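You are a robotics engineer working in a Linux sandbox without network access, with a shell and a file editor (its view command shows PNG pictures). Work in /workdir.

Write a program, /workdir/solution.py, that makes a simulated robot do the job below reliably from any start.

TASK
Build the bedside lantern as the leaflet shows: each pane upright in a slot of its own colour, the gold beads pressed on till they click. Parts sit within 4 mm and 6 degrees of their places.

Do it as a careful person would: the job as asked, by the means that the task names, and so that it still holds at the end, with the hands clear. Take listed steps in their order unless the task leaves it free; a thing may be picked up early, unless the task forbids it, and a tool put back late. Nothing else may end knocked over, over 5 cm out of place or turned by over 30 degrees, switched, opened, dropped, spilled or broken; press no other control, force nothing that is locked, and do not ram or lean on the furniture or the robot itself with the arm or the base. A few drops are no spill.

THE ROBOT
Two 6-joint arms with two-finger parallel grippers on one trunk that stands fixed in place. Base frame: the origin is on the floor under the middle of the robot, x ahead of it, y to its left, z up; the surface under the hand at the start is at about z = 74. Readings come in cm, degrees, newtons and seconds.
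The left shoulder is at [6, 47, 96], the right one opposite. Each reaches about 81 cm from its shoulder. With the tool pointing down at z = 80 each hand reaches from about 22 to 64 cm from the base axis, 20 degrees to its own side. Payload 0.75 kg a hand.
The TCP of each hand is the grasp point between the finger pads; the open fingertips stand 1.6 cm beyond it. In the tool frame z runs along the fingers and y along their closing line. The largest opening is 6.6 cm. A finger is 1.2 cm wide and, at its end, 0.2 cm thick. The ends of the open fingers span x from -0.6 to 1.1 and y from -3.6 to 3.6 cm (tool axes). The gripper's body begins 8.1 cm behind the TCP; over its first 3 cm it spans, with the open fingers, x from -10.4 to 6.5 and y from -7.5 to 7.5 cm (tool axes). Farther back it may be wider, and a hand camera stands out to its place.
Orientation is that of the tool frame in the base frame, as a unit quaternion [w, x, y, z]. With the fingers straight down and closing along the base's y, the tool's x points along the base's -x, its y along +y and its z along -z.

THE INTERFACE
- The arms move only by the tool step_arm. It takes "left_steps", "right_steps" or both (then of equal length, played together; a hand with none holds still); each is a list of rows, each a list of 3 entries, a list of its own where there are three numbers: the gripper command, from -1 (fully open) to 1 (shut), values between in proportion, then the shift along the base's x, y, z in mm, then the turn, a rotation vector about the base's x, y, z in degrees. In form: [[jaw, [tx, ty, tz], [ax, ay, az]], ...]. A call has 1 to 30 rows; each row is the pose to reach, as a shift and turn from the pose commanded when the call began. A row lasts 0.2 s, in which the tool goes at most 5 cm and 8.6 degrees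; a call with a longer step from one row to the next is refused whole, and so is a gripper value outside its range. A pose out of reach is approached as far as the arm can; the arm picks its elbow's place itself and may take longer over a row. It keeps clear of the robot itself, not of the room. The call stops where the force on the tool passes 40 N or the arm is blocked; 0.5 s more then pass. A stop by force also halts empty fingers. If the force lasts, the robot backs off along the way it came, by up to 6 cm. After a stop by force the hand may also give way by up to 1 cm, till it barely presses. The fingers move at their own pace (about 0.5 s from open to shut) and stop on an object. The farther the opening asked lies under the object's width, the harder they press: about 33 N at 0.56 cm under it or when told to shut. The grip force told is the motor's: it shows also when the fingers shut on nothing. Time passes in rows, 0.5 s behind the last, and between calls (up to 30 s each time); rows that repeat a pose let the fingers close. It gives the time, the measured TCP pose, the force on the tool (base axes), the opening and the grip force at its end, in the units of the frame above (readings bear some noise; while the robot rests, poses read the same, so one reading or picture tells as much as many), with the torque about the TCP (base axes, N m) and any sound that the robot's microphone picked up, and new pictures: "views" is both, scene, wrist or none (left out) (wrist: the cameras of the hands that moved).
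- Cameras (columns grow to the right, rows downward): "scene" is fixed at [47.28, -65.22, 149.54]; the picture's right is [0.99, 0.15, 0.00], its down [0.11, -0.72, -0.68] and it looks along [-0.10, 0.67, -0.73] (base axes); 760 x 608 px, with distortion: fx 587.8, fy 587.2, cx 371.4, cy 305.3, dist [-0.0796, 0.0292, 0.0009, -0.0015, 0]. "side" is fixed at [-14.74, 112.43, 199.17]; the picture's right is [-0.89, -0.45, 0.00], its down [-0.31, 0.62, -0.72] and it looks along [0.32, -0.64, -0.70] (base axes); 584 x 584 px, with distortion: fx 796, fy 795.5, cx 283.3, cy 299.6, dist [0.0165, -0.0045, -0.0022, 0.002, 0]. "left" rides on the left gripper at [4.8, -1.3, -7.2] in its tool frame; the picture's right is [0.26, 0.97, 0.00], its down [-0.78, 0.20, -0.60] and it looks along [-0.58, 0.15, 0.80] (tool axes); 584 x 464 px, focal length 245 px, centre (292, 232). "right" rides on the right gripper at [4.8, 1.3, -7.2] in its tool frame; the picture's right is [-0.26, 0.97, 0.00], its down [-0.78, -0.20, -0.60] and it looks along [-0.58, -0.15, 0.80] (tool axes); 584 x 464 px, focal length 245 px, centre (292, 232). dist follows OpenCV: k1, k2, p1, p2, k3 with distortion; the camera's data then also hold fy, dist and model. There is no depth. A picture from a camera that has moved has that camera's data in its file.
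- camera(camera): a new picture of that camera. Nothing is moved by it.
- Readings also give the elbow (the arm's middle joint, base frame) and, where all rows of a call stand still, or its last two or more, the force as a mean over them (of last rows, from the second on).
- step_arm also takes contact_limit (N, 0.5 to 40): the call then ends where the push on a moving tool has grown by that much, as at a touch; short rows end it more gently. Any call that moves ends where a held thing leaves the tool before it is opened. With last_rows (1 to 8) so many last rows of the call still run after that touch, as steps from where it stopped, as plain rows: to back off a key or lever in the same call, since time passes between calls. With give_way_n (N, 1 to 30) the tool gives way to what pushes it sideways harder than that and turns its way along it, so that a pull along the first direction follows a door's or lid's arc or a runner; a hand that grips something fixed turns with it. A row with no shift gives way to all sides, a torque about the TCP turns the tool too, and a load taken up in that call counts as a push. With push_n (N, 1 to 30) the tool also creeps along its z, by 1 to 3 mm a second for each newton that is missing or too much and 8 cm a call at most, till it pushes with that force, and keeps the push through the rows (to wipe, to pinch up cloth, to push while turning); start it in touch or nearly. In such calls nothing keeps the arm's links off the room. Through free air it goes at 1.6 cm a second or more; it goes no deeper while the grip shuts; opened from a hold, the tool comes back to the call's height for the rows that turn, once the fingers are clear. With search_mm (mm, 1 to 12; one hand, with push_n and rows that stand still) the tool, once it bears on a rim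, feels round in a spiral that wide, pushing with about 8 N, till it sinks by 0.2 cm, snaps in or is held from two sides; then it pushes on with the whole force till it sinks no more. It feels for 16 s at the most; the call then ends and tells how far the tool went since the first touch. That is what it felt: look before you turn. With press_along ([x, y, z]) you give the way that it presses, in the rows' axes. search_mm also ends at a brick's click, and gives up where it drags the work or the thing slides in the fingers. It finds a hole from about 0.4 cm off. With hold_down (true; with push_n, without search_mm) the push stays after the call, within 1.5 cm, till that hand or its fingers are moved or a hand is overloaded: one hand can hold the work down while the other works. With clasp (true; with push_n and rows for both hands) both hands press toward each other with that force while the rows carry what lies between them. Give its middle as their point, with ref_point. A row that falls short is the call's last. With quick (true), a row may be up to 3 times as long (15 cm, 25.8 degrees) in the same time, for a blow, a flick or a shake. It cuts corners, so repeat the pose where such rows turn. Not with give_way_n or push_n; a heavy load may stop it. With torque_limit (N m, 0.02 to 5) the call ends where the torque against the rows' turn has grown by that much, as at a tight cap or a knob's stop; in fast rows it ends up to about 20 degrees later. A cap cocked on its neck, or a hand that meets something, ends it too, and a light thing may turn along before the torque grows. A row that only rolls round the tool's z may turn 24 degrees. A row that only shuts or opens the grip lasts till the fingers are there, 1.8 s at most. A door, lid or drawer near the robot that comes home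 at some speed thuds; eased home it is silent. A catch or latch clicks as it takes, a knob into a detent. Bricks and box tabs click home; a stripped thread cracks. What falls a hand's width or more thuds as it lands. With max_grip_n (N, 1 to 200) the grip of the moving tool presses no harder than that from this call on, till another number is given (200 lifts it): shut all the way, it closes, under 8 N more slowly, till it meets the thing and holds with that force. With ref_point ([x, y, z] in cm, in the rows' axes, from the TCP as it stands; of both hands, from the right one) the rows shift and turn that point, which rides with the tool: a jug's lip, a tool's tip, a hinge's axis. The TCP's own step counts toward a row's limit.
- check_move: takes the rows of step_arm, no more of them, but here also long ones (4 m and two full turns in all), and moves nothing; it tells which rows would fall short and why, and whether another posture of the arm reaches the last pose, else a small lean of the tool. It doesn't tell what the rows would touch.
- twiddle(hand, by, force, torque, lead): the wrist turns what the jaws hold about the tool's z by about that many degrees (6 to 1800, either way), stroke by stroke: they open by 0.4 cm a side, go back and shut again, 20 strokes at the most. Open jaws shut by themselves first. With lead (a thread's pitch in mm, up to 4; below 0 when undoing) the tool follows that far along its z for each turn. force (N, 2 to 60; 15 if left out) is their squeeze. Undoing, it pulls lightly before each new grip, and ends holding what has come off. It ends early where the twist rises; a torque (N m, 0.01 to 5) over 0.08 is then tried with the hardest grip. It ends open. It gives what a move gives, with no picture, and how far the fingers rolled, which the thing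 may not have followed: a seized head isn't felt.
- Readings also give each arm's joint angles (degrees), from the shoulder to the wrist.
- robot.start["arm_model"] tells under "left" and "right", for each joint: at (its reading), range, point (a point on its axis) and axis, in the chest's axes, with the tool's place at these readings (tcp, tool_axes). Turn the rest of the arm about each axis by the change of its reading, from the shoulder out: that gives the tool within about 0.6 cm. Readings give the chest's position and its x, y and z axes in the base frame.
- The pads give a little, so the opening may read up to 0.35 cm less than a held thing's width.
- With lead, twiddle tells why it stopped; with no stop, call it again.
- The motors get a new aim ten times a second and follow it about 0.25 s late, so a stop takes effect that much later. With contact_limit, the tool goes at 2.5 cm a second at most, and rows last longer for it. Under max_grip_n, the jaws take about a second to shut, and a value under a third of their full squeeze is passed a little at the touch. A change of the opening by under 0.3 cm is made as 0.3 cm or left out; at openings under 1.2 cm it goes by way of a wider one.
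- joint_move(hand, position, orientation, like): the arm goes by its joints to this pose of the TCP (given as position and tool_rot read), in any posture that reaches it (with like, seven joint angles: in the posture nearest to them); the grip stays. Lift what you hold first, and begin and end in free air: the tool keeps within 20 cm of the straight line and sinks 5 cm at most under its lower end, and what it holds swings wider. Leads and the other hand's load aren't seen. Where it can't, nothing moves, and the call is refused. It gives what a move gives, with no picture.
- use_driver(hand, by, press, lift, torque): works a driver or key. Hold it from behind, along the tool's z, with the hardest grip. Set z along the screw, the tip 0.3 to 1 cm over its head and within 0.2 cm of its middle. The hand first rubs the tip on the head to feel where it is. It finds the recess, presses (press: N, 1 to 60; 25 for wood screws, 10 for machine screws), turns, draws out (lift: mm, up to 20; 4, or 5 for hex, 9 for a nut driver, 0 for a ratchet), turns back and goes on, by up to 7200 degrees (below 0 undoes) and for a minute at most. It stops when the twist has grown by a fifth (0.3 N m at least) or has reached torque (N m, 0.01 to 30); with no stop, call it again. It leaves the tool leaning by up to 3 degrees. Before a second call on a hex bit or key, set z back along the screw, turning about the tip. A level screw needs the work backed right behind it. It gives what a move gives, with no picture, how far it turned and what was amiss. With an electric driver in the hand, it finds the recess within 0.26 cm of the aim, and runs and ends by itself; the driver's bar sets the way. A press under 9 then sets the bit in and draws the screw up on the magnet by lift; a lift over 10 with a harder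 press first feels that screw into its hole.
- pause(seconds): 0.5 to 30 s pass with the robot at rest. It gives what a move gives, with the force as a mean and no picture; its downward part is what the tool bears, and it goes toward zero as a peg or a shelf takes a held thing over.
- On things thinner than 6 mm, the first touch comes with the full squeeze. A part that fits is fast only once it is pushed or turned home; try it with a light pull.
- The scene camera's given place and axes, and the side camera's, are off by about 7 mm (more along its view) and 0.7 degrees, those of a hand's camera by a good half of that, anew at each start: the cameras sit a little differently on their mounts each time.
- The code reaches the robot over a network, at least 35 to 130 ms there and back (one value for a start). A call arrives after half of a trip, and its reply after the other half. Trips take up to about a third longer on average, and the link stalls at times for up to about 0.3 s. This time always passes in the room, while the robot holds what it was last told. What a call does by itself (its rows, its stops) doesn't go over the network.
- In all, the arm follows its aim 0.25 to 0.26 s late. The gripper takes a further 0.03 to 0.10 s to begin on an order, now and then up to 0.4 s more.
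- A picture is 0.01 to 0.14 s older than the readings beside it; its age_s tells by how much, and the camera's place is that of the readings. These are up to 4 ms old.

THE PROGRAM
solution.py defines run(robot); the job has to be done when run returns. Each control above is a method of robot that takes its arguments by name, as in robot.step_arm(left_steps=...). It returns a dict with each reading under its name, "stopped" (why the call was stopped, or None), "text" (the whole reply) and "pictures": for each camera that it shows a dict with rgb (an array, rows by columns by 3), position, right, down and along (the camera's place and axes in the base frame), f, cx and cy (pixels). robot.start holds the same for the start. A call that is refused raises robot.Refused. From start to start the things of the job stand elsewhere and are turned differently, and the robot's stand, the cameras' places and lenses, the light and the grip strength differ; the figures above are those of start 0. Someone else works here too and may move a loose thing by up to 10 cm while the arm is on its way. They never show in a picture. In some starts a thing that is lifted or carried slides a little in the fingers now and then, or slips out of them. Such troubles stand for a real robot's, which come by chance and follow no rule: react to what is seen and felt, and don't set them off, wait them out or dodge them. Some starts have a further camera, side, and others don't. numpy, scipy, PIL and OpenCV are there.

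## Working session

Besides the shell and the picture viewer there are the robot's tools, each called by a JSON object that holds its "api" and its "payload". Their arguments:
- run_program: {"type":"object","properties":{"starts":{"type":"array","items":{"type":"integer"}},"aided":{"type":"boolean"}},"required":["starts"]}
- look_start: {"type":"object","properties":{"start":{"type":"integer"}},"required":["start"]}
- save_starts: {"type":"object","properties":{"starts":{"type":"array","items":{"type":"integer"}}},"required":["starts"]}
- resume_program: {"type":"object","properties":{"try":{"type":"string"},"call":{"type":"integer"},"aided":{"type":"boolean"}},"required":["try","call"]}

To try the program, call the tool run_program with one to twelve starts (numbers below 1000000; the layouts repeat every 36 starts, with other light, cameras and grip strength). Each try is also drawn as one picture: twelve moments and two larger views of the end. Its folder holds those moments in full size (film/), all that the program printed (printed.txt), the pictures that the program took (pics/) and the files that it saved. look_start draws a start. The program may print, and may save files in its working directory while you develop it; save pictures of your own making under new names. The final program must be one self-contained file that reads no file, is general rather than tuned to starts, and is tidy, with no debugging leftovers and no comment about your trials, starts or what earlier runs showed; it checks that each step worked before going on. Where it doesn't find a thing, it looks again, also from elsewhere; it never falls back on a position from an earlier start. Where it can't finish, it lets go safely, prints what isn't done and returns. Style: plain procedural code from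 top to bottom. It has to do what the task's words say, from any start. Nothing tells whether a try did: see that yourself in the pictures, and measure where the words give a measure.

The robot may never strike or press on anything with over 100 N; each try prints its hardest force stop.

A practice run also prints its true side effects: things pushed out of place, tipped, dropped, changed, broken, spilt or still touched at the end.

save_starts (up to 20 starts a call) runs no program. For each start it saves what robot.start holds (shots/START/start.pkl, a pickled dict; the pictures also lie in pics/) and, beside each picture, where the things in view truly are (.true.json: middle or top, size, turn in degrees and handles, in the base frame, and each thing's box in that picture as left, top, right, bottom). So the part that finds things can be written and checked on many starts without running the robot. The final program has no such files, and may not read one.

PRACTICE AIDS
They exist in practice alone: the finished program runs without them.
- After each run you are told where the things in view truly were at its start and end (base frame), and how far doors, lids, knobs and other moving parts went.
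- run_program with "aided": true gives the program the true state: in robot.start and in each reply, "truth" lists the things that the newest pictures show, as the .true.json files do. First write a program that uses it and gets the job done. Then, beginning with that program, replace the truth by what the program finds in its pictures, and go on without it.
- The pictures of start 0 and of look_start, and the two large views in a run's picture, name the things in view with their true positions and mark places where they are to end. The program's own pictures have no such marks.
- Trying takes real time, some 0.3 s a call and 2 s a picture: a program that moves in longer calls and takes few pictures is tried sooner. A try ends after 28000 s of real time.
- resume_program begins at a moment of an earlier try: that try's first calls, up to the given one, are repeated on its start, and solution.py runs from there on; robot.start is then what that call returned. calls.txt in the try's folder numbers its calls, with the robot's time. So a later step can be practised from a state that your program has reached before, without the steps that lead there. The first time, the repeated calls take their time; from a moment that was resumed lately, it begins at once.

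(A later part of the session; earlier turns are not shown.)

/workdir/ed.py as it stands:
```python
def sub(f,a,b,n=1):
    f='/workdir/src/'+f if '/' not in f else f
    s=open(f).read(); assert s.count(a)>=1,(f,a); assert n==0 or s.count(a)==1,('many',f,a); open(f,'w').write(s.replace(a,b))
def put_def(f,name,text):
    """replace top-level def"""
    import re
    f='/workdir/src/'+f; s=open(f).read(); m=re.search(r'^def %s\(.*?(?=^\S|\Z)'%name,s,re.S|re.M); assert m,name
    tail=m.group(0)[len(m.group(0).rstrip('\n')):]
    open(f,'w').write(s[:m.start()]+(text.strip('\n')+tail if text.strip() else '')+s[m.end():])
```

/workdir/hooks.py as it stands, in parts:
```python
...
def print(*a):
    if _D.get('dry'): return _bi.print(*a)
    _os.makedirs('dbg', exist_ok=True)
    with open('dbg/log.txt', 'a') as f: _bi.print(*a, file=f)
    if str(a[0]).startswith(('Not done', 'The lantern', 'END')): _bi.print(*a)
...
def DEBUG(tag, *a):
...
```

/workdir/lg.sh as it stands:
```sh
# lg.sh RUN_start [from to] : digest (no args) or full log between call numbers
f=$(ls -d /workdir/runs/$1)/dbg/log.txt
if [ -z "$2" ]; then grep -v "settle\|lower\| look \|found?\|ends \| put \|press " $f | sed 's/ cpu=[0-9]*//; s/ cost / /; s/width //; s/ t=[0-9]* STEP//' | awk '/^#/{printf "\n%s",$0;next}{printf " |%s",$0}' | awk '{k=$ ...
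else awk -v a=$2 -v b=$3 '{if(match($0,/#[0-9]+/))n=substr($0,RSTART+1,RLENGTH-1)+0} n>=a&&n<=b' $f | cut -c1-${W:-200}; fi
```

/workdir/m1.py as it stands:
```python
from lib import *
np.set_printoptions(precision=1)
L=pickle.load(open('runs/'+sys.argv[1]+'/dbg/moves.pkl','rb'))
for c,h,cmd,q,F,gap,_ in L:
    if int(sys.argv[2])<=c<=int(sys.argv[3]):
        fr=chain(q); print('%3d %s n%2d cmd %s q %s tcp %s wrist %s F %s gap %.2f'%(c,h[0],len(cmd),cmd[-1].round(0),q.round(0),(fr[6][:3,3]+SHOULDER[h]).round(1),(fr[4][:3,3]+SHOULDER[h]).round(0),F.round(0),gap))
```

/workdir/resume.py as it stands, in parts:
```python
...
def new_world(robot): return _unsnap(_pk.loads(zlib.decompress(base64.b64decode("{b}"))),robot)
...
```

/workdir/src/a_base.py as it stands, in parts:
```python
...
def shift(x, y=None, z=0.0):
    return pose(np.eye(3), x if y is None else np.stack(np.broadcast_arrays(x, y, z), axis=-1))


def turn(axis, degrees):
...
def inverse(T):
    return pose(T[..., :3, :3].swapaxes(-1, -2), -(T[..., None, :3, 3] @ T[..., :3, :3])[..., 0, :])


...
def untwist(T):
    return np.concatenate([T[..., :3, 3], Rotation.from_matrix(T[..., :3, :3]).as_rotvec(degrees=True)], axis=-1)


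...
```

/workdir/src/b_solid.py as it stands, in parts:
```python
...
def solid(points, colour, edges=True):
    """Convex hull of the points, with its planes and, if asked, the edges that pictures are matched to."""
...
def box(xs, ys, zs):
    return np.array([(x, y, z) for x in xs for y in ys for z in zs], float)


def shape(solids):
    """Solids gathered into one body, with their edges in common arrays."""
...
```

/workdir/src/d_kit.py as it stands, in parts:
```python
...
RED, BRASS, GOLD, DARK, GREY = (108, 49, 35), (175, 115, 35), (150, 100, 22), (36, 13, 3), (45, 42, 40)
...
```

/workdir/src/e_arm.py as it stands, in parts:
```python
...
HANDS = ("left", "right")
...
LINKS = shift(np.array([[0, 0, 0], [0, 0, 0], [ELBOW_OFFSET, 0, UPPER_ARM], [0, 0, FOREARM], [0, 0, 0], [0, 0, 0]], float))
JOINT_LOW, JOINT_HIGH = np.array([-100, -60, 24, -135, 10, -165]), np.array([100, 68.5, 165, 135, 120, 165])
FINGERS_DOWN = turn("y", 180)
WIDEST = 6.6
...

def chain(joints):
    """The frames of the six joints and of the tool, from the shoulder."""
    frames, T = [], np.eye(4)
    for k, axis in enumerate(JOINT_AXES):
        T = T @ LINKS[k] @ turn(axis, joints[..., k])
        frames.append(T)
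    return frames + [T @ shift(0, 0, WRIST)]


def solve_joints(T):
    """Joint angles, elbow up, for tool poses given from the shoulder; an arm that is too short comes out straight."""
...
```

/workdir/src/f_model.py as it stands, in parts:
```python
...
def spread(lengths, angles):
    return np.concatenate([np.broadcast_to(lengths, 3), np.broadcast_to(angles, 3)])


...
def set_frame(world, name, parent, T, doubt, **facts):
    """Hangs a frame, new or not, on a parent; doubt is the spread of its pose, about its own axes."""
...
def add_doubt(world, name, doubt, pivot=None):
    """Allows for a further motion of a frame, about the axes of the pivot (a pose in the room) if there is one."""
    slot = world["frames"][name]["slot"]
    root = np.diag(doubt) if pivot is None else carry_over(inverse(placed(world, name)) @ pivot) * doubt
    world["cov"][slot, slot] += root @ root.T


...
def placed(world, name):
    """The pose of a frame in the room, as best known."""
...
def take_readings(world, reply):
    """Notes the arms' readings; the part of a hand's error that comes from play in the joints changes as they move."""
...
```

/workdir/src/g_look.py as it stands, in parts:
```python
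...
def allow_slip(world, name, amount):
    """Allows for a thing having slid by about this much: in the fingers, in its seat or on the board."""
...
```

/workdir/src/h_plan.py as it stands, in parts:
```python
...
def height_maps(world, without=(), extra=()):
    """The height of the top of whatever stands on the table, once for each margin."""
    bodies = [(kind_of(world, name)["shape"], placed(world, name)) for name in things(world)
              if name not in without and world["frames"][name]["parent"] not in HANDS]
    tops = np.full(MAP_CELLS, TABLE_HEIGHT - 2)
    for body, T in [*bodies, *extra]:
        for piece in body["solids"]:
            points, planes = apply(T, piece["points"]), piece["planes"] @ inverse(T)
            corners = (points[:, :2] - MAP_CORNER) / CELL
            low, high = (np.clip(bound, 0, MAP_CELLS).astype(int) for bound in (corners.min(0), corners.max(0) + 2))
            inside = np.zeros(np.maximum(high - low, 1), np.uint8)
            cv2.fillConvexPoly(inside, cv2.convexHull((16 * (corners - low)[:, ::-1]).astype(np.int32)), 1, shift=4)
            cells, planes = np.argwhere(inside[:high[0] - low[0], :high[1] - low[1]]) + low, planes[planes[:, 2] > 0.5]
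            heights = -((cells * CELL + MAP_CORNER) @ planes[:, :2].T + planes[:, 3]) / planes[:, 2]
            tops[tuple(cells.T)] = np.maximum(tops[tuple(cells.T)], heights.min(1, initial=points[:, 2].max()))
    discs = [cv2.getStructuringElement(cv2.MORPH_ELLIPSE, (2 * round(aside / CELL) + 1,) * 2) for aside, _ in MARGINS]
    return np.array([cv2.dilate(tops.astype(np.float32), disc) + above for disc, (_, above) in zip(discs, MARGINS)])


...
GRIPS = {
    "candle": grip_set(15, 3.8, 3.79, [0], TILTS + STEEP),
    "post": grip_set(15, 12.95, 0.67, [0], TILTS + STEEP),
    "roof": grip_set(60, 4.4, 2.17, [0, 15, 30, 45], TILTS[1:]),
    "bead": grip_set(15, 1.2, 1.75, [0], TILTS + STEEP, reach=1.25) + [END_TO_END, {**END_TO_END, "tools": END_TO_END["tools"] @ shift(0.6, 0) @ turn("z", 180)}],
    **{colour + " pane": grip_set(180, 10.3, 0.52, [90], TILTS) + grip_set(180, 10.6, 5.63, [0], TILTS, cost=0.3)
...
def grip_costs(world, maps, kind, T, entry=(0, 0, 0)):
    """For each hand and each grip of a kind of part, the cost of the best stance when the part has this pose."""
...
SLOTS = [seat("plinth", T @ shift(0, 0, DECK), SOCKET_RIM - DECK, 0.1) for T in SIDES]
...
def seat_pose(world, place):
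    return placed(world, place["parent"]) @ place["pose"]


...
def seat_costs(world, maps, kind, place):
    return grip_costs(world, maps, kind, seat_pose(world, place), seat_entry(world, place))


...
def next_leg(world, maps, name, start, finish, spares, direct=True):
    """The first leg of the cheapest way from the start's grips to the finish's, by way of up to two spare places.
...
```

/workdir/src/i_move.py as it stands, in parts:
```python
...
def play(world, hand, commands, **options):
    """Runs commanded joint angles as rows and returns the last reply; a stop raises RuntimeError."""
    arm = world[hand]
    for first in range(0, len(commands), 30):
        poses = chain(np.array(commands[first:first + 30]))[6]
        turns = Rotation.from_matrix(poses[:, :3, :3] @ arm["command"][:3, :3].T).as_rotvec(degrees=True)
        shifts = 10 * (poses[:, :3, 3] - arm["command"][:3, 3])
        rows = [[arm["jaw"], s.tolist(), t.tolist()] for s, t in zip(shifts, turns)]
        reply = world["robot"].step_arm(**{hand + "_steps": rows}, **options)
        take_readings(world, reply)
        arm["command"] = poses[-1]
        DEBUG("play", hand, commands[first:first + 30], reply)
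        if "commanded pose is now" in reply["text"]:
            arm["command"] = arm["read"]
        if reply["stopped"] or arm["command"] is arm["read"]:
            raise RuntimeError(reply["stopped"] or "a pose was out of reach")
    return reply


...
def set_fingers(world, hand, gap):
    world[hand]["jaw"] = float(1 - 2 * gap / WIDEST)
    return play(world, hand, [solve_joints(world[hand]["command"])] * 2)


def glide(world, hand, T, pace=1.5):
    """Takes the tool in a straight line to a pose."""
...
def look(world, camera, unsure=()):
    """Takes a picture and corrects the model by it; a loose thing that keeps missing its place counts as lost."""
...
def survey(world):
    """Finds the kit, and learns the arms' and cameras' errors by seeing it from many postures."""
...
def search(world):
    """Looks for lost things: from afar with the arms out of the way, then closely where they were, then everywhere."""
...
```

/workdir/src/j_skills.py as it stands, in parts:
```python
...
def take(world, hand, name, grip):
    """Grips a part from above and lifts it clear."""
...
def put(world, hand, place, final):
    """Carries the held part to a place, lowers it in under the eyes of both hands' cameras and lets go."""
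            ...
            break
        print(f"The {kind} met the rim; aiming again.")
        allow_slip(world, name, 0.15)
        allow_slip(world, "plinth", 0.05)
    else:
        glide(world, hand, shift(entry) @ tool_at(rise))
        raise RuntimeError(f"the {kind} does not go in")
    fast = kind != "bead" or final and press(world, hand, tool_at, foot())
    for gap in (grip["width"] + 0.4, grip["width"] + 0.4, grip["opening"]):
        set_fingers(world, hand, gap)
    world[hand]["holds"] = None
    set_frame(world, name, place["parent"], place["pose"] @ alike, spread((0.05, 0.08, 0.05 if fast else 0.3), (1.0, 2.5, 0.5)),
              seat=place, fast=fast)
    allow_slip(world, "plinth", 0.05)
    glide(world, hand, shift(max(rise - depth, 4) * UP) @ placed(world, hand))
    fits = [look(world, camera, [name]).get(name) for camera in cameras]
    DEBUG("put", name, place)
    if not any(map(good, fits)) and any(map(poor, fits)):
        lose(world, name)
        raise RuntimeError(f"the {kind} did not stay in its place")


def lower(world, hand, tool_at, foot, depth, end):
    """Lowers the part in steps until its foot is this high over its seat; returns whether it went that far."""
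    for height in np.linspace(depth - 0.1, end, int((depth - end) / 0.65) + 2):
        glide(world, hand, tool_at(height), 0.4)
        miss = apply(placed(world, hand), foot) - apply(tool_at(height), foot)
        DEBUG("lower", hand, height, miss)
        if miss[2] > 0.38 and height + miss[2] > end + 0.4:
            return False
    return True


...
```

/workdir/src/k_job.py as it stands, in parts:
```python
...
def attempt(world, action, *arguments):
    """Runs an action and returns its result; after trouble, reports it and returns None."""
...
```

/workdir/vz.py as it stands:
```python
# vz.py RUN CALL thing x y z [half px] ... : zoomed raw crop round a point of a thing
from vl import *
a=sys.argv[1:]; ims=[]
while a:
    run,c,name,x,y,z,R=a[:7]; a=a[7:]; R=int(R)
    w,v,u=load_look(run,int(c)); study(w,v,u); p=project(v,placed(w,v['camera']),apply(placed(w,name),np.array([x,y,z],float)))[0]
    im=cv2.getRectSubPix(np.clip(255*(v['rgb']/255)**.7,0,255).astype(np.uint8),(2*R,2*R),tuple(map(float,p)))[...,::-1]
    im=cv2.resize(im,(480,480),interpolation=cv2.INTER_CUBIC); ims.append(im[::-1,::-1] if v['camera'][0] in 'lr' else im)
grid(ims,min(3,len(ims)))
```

View /workdir/v/a.png

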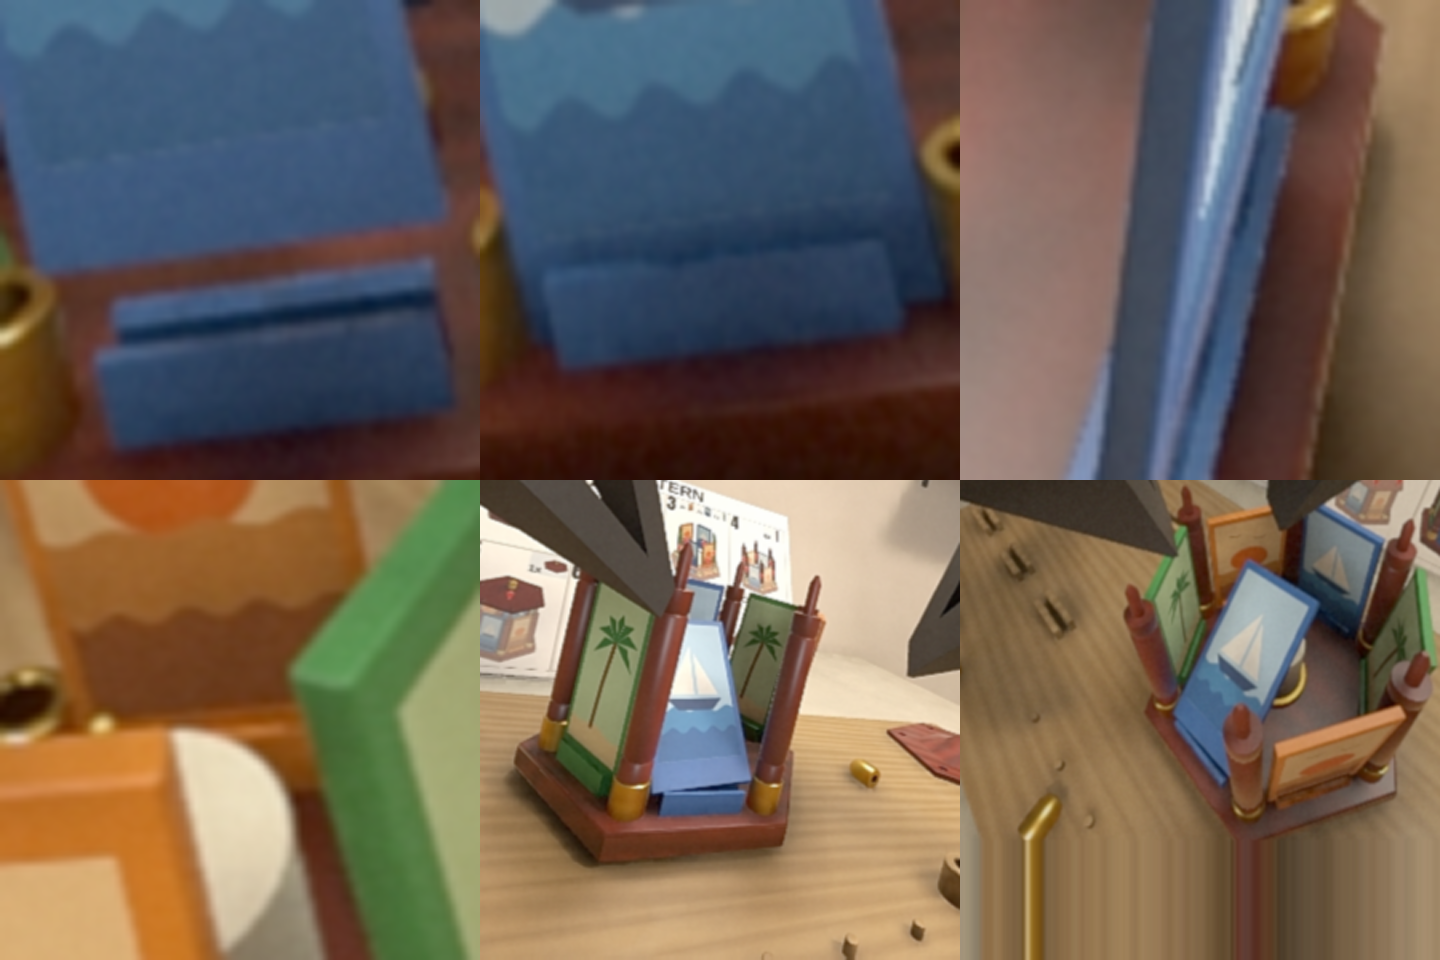

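```bash
cd /workdir
cat > /tmp/e1.py <<'EOF'
import sys; sys.path.insert(0,'/workdir')
from ed import *
sub('e_arm.py','np.array([100, 68.5, 165,','np.array([100, 68.5, 145,')
sub('e_arm.py','''

def chain(joints):''','''ROBOT_DECK = shape([solid(box((-20, 18.5), (-65, 65), (78, 84.5)), GREY, edges=False)])


def chain(joints):''')
sub('h_plan.py','for body, T in [*bodies, *extra]:','for body, T in [*bodies, *extra, (ROBOT_DECK, np.eye(4))]:')
sub('i_move.py','''    arm = world[hand]
    for first in range''','''    arm = world[hand]
    commands = [*through([solve_joints(arm["command"]), commands[0]], 1.3)[:-1], *commands]
    for first in range''')
put_def('h_plan.py','through','''
def through(waypoints, pace=1.0):
    """Joint angles in short even steps from the first waypoint through the others."""
    steps = []
    for a, b in zip(waypoints, waypoints[1:]):
        fine = chain(np.linspace(a, b, 9))[6]
        moves = untwist(inverse(fine[:-1]) @ fine[1:]).reshape(8, 2, 3)
        count = max(8 * np.max(np.linalg.norm(moves, axis=2) / (3.0, 6.0)), np.abs(b - a).max() / 7) / pace
        if np.abs(b - a).max() > 0.01:
            steps += list(np.linspace(a, b, int(count) + 2)[1:])
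    return np.array(steps or waypoints[-1:])
''')
sub('j_skills.py','''    for gap in (grip["width"] + 0.4, grip["width"] + 0.4, grip["opening"]):
        set_fingers(world, hand, gap)
    world[hand]["holds"] = None
    set_frame(world, name, place["parent"], place["pose"] @ alike, spread((0.05, 0.08, 0.05 if fast else 0.3), (1.0, 2.5, 0.5)),
              seat=place, fast=fast)
''','''    let_go(world, hand, place, alike, fast)
''')
sub('j_skills.py','''def lower(world''','''def let_go(world, hand, place, alike, fast):
    name, grip = world[hand]["holds"], world[hand]["grip"]
    for gap in (grip["width"] + 0.4, grip["width"] + 0.4, grip["opening"]):
        set_fingers(world, hand, gap)
    world[hand]["holds"] = None
    set_frame(world, name, place["parent"], place["pose"] @ alike, spread((0.05, 0.08, 0.05 if fast else 0.3), (1.0, 2.5, 0.5)),
              seat=place, fast=fast)


def lower(world''')
EOF
python3 /tmp/e1.py; python3 m1.py 017_start14 118 137 | grep " r "; cat > ex_rel.py <<'EOF'

_V = {}
def _lean(world, hand, name, place, alike, tag):
    if world[hand]['holds']: allow_slip(world, name, 0.03); add_doubt(world, name, spread(0.02, (0, 1.0, 0)), placed(world, name) @ shift(0, 0, 10.3))
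    else: set_frame(world, name, 'plinth', place['pose'] @ alike, spread((0.06, 0.1, 0.05), (0.5, 2.8, 0.5)), seat=place, fast=True)
    look(world, hand, [name]); P = inverse(seat_pose(world, place)) @ placed(world, name)
    _V['o'] += ' %s %5.1f %5.2f' % (tag, np.degrees(P[0, 2]), P[0, 3])
def let_go(world, hand, place, alike, fast):
    name, grip, R = world[hand]['holds'], world[hand]['grip'], world['robot']
    lift, tilt, side, light, gaps = _V['v']; w = grip['width']; S = seat_pose(world, place) @ shift(0, 0, 1.17)
    if lift or tilt or side:
        ideal = seat_pose(world, place) @ alike @ inverse(placed(world, name)) @ placed(world, hand)
        glide(world, hand, S @ shift(side, 0, lift) @ turn('y', tilt) @ inverse(S) @ ideal)
    _V['o'] = ''; _lean(world, hand, name, place, alike, 'held')
    if light:
        play(world, hand, [solve_joints(world[hand]['command'])] * 4, max_grip_n=light); _V['o'] += ' gap %.2f' % world[hand]['gap']
        _lean(world, hand, name, place, alike, 'light')
    world[hand]['holds'] = None
    for g in gaps:
        set_fingers(world, hand, min(w + g, WIDEST)); take_readings(world, R.pause(seconds=1.0)); _lean(world, hand, name, place, alike, 'g%.1f' % world[hand]['gap'])
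    if light: play(world, hand, [solve_joints(world[hand]['command'])], max_grip_n=200)
def run(robot):
    world = new_world(robot); DEBUG('world', world); survey(world); search(world)
    V = [(0, 0, 0, 0, (0.4, 1.8)), (0, 0, 0, 0, (1.8,)), (0, 0, 0, 1.5, (0.75, 1.8)), (0.2, 0, 0, 1.5, (1.8,)), (0.1, 2.4, 0.05, 1.5, (1.8,)),
         (0.1, -1.2, -0.1, 1.5, (1.8,)), (0.1, 0, 0.15, 1.5, (1.8,)), (0.4, 0, 0, 0, (1.8,))]
    name = 'pane 0'
    for rnd, (k, width) in enumerate(((1, 0.52), (2, 5.63))):
        for g in GRIPS['orange pane']: g['cost'] = g.setdefault('c0', g['cost']) + (0 if g['width'] == width else 30)
        for i, v in enumerate(V):
            _V['v'] = v; place = SLOTS[k]; DEBUG('step', 'pane', place)
            try:
                maps = height_maps(world, [name]); search(world)
                cost, hand, grip, _ = next_leg(world, maps, name, grip_costs(world, maps, 'orange pane', placed(world, name)), seat_costs(world, maps, 'orange pane', place), [])
                if not np.isfinite(cost): break
                world['frames'][name]['pose'] = world['frames'][name]['pose']
                take(world, hand, name, grip); put(world, hand, place, True)
                world['robot'].pause(seconds=15); _lean(world, hand, name, place, inverse(place['pose']) @ world['frames'][name]['pose'], 'late')
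                print('REL w%.1f v%d' % (grip['width'], i), _V['o'])
            except (RuntimeError, robot.Refused) as e:
                print('Trouble', e); attempt(world, back_off)
                if any(world[h]['holds'] for h in HANDS): return
    DEBUG('end')
EOF
./build.sh ex_rel.py && python3 -c "import solution"
```

```text
136 r n 2 cmd [ 87.  52.  54. -57.  84. 108.] q [ 87.  52.  54. -57.  84. 108.] tcp [25.9  7.1 90. ] wrist [  9.   9. 101.] F [-1.  1.  0.] gap 2.35
```

{"api": "run_program", "payload": {"starts": [0,14,17,29], "aided": true}}

```text
start 0: the program ran to its end; ended at 849 s after 592 calls; force stops 0; side effects: none; picture: runs/018_start0/film.png
truly, at the start (base frame, cm): lantern plinth middle [51.5, 3.0, 76.5], turned -90.0 degrees; electric candle middle [55.8, -11.8, 78.0], turned 30.0 degrees; lantern post middle [38.5, -12.0, 81.7], turned -90.0 degrees; lantern post middle [38.5, -16.4, 81.7], turned -90.0 degrees; lantern post middle [38.5, -20.8, 81.7], turned -90.0 degrees; lantern post middle [38.5, -25.2, 81.7], turned -90.0 degrees; lantern post middle [38.5, -29.6, 81.7], turned -90.0 degrees; lantern post middle [38.5, -34.0, 81.7], turned -90.0 degrees; green pane middle [41.8, 39.0, 80.4], turned -90.0 degrees; blue pane middle [41.8, 30.0, 80.4], turned -90.0 degrees; orange pane middle [41.8, 21.0, 80.4], turned -90.0 degrees; green pane middle [56.8, 30.0, 80.4], turned -90.0 degrees; blue pane middle [56.8, 21.0, 80.4], turned -90.0 degrees; orange pane middle [56.8, 39.0, 80.4], turned -90.0 degrees; lantern roof middle [56.7, -28.8, 77.4], turned -178.0 degrees; gold bead middle [32.6, 23.6, 75.4], turned 2.0 degrees
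truly, at the end (base frame, cm): lantern plinth middle [51.2, 3.3, 76.5], turned -89.0 degrees; electric candle middle [55.8, -11.8, 78.0], turned 30.0 degrees; lantern post middle [38.5, -12.0, 81.7], turned -90.0 degrees; lantern post middle [38.5, -16.4, 81.7], turned -90.0 degrees; lantern post middle [38.5, -20.8, 81.7], turned -90.0 degrees; lantern post middle [38.5, -25.2, 81.7], turned -90.0 degrees; lantern post middle [38.5, -29.6, 81.7], turned -90.0 degrees; lantern post middle [38.5, -34.0, 81.7], turned -90.0 degrees; green pane middle [41.6, 39.0, 80.4], turned -90.0 degrees; blue pane middle [41.6, 30.0, 80.4], turned -90.0 degrees; orange pane middle [47.7, 9.1, 82.4], turned 31.0 degrees; green pane middle [56.6, 30.0, 80.4], turned -90.0 degrees; blue pane middle [56.6, 21.0, 80.4], turned -90.0 degrees; orange pane middle [56.6, 39.0, 80.4], turned -90.0 degrees; lantern roof middle [56.7, -28.8, 77.4], turned -178.0 degrees; gold bead middle [32.6, 23.6, 75.4], turned 2.0 degrees
END t=849 cpu=43 calls=592

start 14: the program ran to its end; ended at 885 s after 613 calls; force stops 0; side effects: none; picture: runs/018_start14/film.png
truly, at the start (base frame, cm): lantern plinth middle [46.5, 3.0, 76.5], turned -90.0 degrees; electric candle middle [49.4, -10.6, 78.0], turned -77.0 degrees; lantern post middle [33.5, -12.0, 81.7], turned -90.0 degrees; lantern post middle [33.5, -16.4, 81.7], turned -90.0 degrees; lantern post middle [33.5, -20.8, 81.7], turned -90.0 degrees; lantern post middle [33.5, -25.2, 81.7], turned -90.0 degrees; lantern post middle [33.5, -29.6, 81.7], turned -90.0 degrees; lantern post middle [33.5, -34.0, 81.7], turned -90.0 degrees; green pane middle [36.8, 39.0, 80.4], turned -90.0 degrees; blue pane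 middle [36.8, 30.0, 80.4], turned -90.0 degrees; orange pane middle [36.8, 21.0, 80.4], turned -90.0 degrees; green pane middle [51.8, 30.0, 80.4], turned -90.0 degrees; blue pane middle [51.8, 21.0, 80.4], turned -90.0 degrees; orange pane middle [51.8, 39.0, 80.4], turned -90.0 degrees; lantern roof middle [50.9, -31.2, 77.4], turned -159.0 degrees; gold bead middle [41.3, 32.3, 75.4], turned 70.0 degrees
truly, at the end (base frame, cm): lantern plinth middle [46.3, 3.2, 76.5], turned -89.0 degrees; electric candle middle [49.4, -10.6, 78.0], turned -77.0 degrees; lantern post middle [33.5, -12.0, 81.7], turned -90.0 degrees; lantern post middle [33.5, -16.4, 81.7], turned -90.0 degrees; lantern post middle [33.5, -20.8, 81.7], turned -90.0 degrees; lantern post middle [33.5, -25.2, 81.7], turned -90.0 degrees; lantern post middle [33.5, -29.6, 81.7], turned -90.0 degrees; lantern post middle [33.5, -34.0, 81.7], turned -90.0 degrees; green pane middle [36.5, 39.0, 80.4], turned -90.0 degrees; blue pane middle [36.5, 30.0, 80.4], turned -90.0 degrees; orange pane middle [42.8, 9.0, 82.4], turned 31.0 degrees; green pane middle [51.5, 30.0, 80.4], turned -90.0 degrees; blue pane middle [51.5, 21.0, 80.4], turned -90.0 degrees; orange pane middle [51.5, 39.0, 80.4], turned -90.0 degrees; lantern roof middle [50.9, -31.2, 77.4], turned -159.0 degrees; gold bead middle [41.3, 32.3, 75.4], turned 70.0 degrees
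END t=885 cpu=46 calls=613

start 17: the program ran to its end; ended at 927 s after 635 calls; force stops 0; side effects: none; picture: runs/018_start17/film.png
truly, at the start (base frame, cm): lantern plinth middle [46.5, 8.0, 76.5], turned -90.0 degrees; electric candle middle [52.4, -7.5, 78.0], turned 25.0 degrees; lantern post middle [33.5, -7.0, 81.7], turned -90.0 degrees; lantern post middle [33.5, -11.4, 81.7], turned -90.0 degrees; lantern post middle [33.5, -15.8, 81.7], turned -90.0 degrees; lantern post middle [33.5, -20.2, 81.7], turned -90.0 degrees; lantern post middle [33.5, -24.6, 81.7], turned -90.0 degrees; lantern post middle [33.5, -29.0, 81.7], turned -90.0 degrees; green pane middle [36.8, 44.0, 80.4], turned -90.0 degrees; blue pane middle [36.8, 35.0, 80.4], turned -90.0 degrees; orange pane middle [36.8, 26.0, 80.4], turned -90.0 degrees; green pane middle [51.8, 35.0, 80.4], turned -90.0 degrees; blue pane middle [51.8, 26.0, 80.4], turned -90.0 degrees; orange pane middle [51.8, 44.0, 80.4], turned -90.0 degrees; lantern roof middle [49.9, -26.8, 77.4], turned 124.0 degrees; gold bead middle [46.6, -8.0, 75.4], turned -76.0 degrees
truly, at the end (base frame, cm): lantern plinth middle [46.4, 8.1, 76.5], turned -90.0 degrees; electric candle middle [52.4, -7.5, 78.0], turned 25.0 degrees; lantern post middle [33.5, -7.0, 81.7], turned -90.0 degrees; lantern post middle [33.5, -11.4, 81.7], turned -90.0 degrees; lantern post middle [33.5, -15.8, 81.7], turned -90.0 degrees; lantern post middle [33.5, -20.2, 81.7], turned -90.0 degrees; lantern post middle [33.5, -24.6, 81.7], turned -90.0 degrees; lantern post middle [33.5, -29.0, 81.7], turned -90.0 degrees; green pane middle [36.6, 44.0, 80.4], turned -90.0 degrees; blue pane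 middle [36.6, 35.0, 80.4], turned -90.0 degrees; orange pane middle [43.1, 13.8, 82.4], turned 30.0 degrees; green pane middle [51.6, 35.0, 80.4], turned -90.0 degrees; blue pane middle [51.6, 26.0, 80.4], turned -90.0 degrees; orange pane middle [51.6, 44.0, 80.4], turned -90.0 degrees; lantern roof middle [49.9, -26.8, 77.4], turned 124.0 degrees; gold bead middle [46.6, -8.0, 75.4], turned -76.0 degrees
END t=927 cpu=45 calls=635

start 29: the program ran to its end; ended at 891 s after 617 calls; force stops 0; side effects: none; picture: runs/018_start29/film.png
truly, at the start (base frame, cm): lantern plinth middle [46.5, 3.0, 76.5], turned -90.0 degrees; electric candle middle [53.2, -12.4, 78.0], turned 72.0 degrees; lantern post middle [33.5, -12.0, 81.7], turned -90.0 degrees; lantern post middle [33.5, -16.4, 81.7], turned -90.0 degrees; lantern post middle [33.5, -20.8, 81.7], turned -90.0 degrees; lantern post middle [33.5, -25.2, 81.7], turned -90.0 degrees; lantern post middle [33.5, -29.6, 81.7], turned -90.0 degrees; lantern post middle [33.5, -34.0, 81.7], turned -90.0 degrees; green pane middle [36.8, 39.0, 80.4], turned -90.0 degrees; blue pane middle [36.8, 30.0, 80.4], turned -90.0 degrees; orange pane middle [36.8, 21.0, 80.4], turned -90.0 degrees; green pane middle [51.8, 30.0, 80.4], turned -90.0 degrees; blue pane middle [51.8, 21.0, 80.4], turned -90.0 degrees; orange pane middle [51.8, 39.0, 80.4], turned -90.0 degrees; lantern roof middle [48.5, -26.5, 77.4], turned -90.0 degrees; gold bead middle [28.4, 2.6, 75.4], turned 106.0 degrees
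truly, at the end (base frame, cm): lantern plinth middle [46.4, 3.1, 76.5], turned -89.0 degrees; electric candle middle [53.2, -12.4, 78.0], turned 72.0 degrees; lantern post middle [33.5, -12.0, 81.7], turned -90.0 degrees; lantern post middle [33.5, -16.4, 81.7], turned -90.0 degrees; lantern post middle [33.5, -20.8, 81.7], turned -90.0 degrees; lantern post middle [33.5, -25.2, 81.7], turned -90.0 degrees; lantern post middle [33.5, -29.6, 81.7], turned -90.0 degrees; lantern post middle [33.5, -34.0, 81.7], turned -90.0 degrees; green pane middle [36.6, 39.0, 80.4], turned -90.0 degrees; blue pane middle [36.6, 30.0, 80.4], turned -90.0 degrees; orange pane middle [43.2, 8.5, 82.4], turned 31.0 degrees; green pane middle [51.6, 30.0, 80.4], turned -90.0 degrees; blue pane middle [51.6, 21.0, 80.4], turned -90.0 degrees; orange pane middle [51.6, 39.0, 80.4], turned -90.0 degrees; lantern roof middle [48.5, -26.5, 77.4], turned -90.0 degrees; gold bead middle [28.4, 2.6, 75.4], turned 106.0 degrees
END t=890 cpu=43 calls=617
```

```bash
cd /workdir && wc -l src/*.py && grep -h "^REL\|Trouble" runs/018_start*/dbg/log.txt | sort | cut -c1-330
```

```text
   75 src/a_base.py
   69 src/b_solid.py
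  107 src/c_edges.py
   90 src/d_kit.py
   47 src/e_arm.py
  126 src/f_model.py
  241 src/g_look.py
  297 src/h_plan.py
  199 src/i_move.py
  164 src/j_skills.py
  137 src/k_job.py
 1552 total
REL w0.5 v0  held   0.0 -0.03 g1.0   1.9 -0.02 g2.4   4.9 -0.03 late   4.9 -0.02
REL w0.5 v0  held   0.1 -0.00 g1.0   0.7 -0.02 g2.4   0.7 -0.02 late   0.5  0.00
REL w0.5 v0  held   0.2  0.01 g1.0   0.8 -0.00 g2.3   0.7 -0.01 late   0.7  0.01
REL w0.5 v0  held   0.2 -0.04 g1.0   1.3 -0.02 g2.4   4.5 -0.00 late   4.7 -0.01
REL w0.5 v0  held  -0.2 -0.05 g1.0   0.0 -0.01 g2.4  -0.0 -0.01 late  -0.1  0.01
REL w0.5 v1  held   0.1 -0.00 g2.3  -0.0  0.00 late  -4.9  0.02
REL w0.5 v1  held   0.1 -0.02 g2.3   4.6 -0.02 late   4.9 -0.03
REL w0.5 v1  held   0.2 -0.05 g2.3   4.8 -0.02 late   4.9 -0.02
REL w0.5 v1  held  -0.1  0.01 g2.3  -4.7 -0.02 late  -4.8 -0.01
REL w0.5 v2  held   0.0  0.00 gap 0.46 light   0.1 -0.01 g1.2   2.2 -0.01 g2.3   2.2 -0.01 late   2.2 -0.02
REL w0.5 v2  held   0.1 -0.06 gap 0.49 light   0.4 -0.04 g1.3  -1.7 -0.05 g2.3  -1.6 -0.05 late  -2.1  0.01
REL w0.5 v2  held   0.3 -0.00 gap 0.48 light  -0.0 -0.00 g1.3   2.0 -0.01 g2.3   2.1 -0.01 late   2.0 -0.00
REL w0.5 v2  held  -0.0 -0.03 gap 0.47 light   0.1 -0.04 g1.3   0.1 -0.00 g2.4   0.1  0.01 late   0.0  0.00
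REL w0.5 v3  held   0.2 -0.03 gap 0.48 light  -0.1 -0.04 g2.3   4.5 -0.04 late   4.9 -0.04
REL w0.5 v3  held  -0.1  0.04 gap 0.47 light  -0.1 -0.00 g2.4  -3.0  0.03 late  -2.8 -0.01
REL w0.5 v3  held  -0.1 -0.02 gap 0.46 light   0.1 -0.01 g2.4   0.2  0.01 late   0.2 -0.00
REL w0.5 v3  held  -0.2 -0.03 gap 0.47 light  -0.0 -0.02 g2.3  -0.6 -0.02 late  -0.7 -0.02
REL w0.5 v4  held   2.2  0.00 gap 0.47 light   2.2 -0.03 g2.3   5.2 -0.04 late   5.0 -0.03
REL w0.5 v4  held   2.2 -0.06 gap 0.46 light   2.2 -0.00 g2.4   5.2 -0.04 late   5.1 -0.02
REL w0.5 v4  held   2.7 -0.02 gap 0.47 light   3.0 -0.00 g2.3   5.0 -0.03 late   5.0 -0.02
REL w0.5 v4  held   2.7 -0.03 gap 0.46 light   2.7 -0.04 g2.4   5.0 -0.02 late   5.0 -0.01
REL w0.5 v5  held  -0.9 -0.03 gap 0.47 light  -1.1 -0.01 g2.3  -5.1  0.02 late  -4.9 -0.01
REL w0.5 v5  held  -1.1 -0.01 gap 0.47 light  -1.5  0.02 g2.4  -4.9 -0.00 late  -4.8 -0.01
REL w0.5 v5  held  -1.1 -0.02 gap 0.46 light  -1.3  0.02 g2.3   0.4  0.02 late   0.3  0.02
REL w0.5 v5  held  -1.1 -0.02 gap 0.46 light  -2.2 -0.02 g2.3  -4.9  0.01 late  -4.9  0.01
REL w0.5 v6  held   0.1 -0.01 gap 0.46 light   0.1  0.00 g2.3   0.2  0.00 late   0.2 -0.01
REL w0.5 v6  held   0.1 -0.01 gap 0.46 light   0.2 -0.01 g2.3  -4.2  0.01 late  -4.7  0.02
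REL w0.5 v6  held   0.3  0.02 gap 0.48 light   0.7  0.02 g2.3   1.5 -0.00 late   1.4  0.01
REL w0.5 v6  held   0.4 -0.01 gap 0.47 light   0.3  0.02 g2.4  -4.5 -0.02 late  -5.2  0.08
REL w0.5 v7  held   0.2  0.03 g2.3   0.3  0.02 late   0.3 -0.01
REL w0.5 v7  held  -0.0  0.02 g2.3   0.2  0.00 late   0.1  0.01
REL w0.5 v7  held  -0.1  0.04 g2.3   0.1 -0.01 late  -0.0  0.01
REL w0.5 v7  held  -0.2 -0.01 g2.3   0.2 -0.01 late   0.1  0.01
REL w5.6 v0  held   0.0 -0.06 g6.0   5.2 -0.02 g6.6   5.2 -0.02 late   5.1 -0.00
REL w5.6 v0  held   0.3 -0.05 g6.0  -4.6 -0.02 g6.6  -4.6 -0.01 late  -4.7 -0.00
REL w5.6 v0  held  -0.0 -0.00 g6.0   5.5 -0.03 g6.6   5.4 -0.02 late   5.3  0.00
REL w5.6 v1  held   0.0 -0.00 g6.6   2.7 -0.02 late   2.7 -0.01
REL w5.6 v1  held   0.0 -0.06 g6.6  -0.9 -0.01 late  -1.1 -0.01
REL w5.6 v1  held   0.1 -0.04 g6.6   1.3 -0.01 late   1.2 -0.00
REL w5.6 v1  held   0.1 -0.08 g6.6   5.3 -0.02 late   5.3 -0.01
REL w5.6 v2  held   0.3 -0.04 gap 5.68 light   0.1 -0.04 g6.4   0.4 -0.02 g6.4   0.3 -0.01 late   0.2  0.00
REL w5.6 v2  held  -0.0 -0.03 gap 5.69 light  -0.2 -0.04 g6.4  -4.4  0.01 g6.4  -4.4  0.00 late  -4.4  0.01
REL w5.6 v2  held  -0.1 -0.05 gap 5.70 light  -0.3 -0.06 g6.4  -1.1 -0.02 g6.4  -1.1 -0.02 late  -1.3 -0.00
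REL w5.6 v2  held  -0.2 -0.07 gap 5.69 light  -0.6 -0.06 g6.4  -1.3 -0.02 g6.4  -1.2 -0.02 late  -1.3 -0.02
REL w5.6 v3  held   0.2  0.01 gap 5.68 light   0.7 -0.04 g6.6   0.4 -0.02 late   0.3 -0.01
REL w5.6 v3  held   0.4  0.02 gap 5.70 light   0.9 -0.01 g6.6   0.5 -0.01 late   0.4  0.00
REL w5.6 v3  held  -0.1  0.03 gap 5.69 light   0.0  0.02 g6.6  -4.3 -0.00 late  -4.3 -0.00
REL w5.6 v3  held  -0.3 -0.05 gap 5.69 light  -0.1 -0.03 g6.6   1.3 -0.02 late   1.1  0.01
REL w5.6 v4  held   1.9  0.02 gap 5.69 light   2.5 -0.02 g6.6   5.4 -0.01 late   5.3  0.00
REL w5.6 v4  held   2.2 -0.02 gap 5.70 light   3.0 -0.03 g6.6   5.2 -0.01 late   5.1  0.01
REL w5.6 v4  held   2.4 -0.03 gap 5.68 light   2.9 -0.05 g6.6   5.3 -0.03 late   5.0  0.01
REL w5.6 v4  held   2.5 -0.05 gap 5.69 light   2.7 -0.07 g6.6   5.3 -0.02 late   5.2 -0.02
REL w5.6 v5  held  -0.9  0.01 gap 5.68 light  -1.5 -0.02 g6.6  -4.6 -0.01 late  -4.8  0.00
REL w5.6 v5  held  -1.1 -0.01 gap 5.69 light  -1.6 -0.04 g6.6  -4.5 -0.00 late  -4.5 -0.01
REL w5.6 v5  held  -1.3 -0.04 gap 5.69 light  -1.7 -0.03 g6.6  -4.7 -0.00 late  -4.6  0.00
REL w5.6 v5  held  -1.7 -0.03 gap 5.69 light  -1.5 -0.05 g6.6  -4.5 -0.00 late  -4.7  0.00
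REL w5.6 v6  held   0.0  0.02 gap 5.69 light   0.4  0.02 g6.6   0.6  0.00 late   0.6 -0.00
REL w5.6 v6  held   0.2  0.02 gap 5.68 light   1.3  0.01 g6.6   5.3 -0.02 late   5.2 -0.00
REL w5.6 v6  held   0.4 -0.01 gap 5.69 light   1.2  0.00 g6.6   5.6 -0.02 late   5.5 -0.01
REL w5.6 v6  held   0.8  0.02 gap 5.69 light   1.1  0.01 g6.6   1.8 -0.00 late   1.7  0.00
REL w5.6 v7  held   0.1  0.01 g6.6   0.5 -0.00 late   0.4 -0.00
REL w5.6 v7  held   0.2 -0.05 g6.6  -1.1 -0.02 late  -1.2 -0.02
REL w5.6 v7  held  -0.0  0.04 g6.6   0.3  0.00 late   0.2  0.01
REL w5.6 v7  held  -0.1 -0.04 g6.6  -4.3  0.00 late  -4.4  0.00
```

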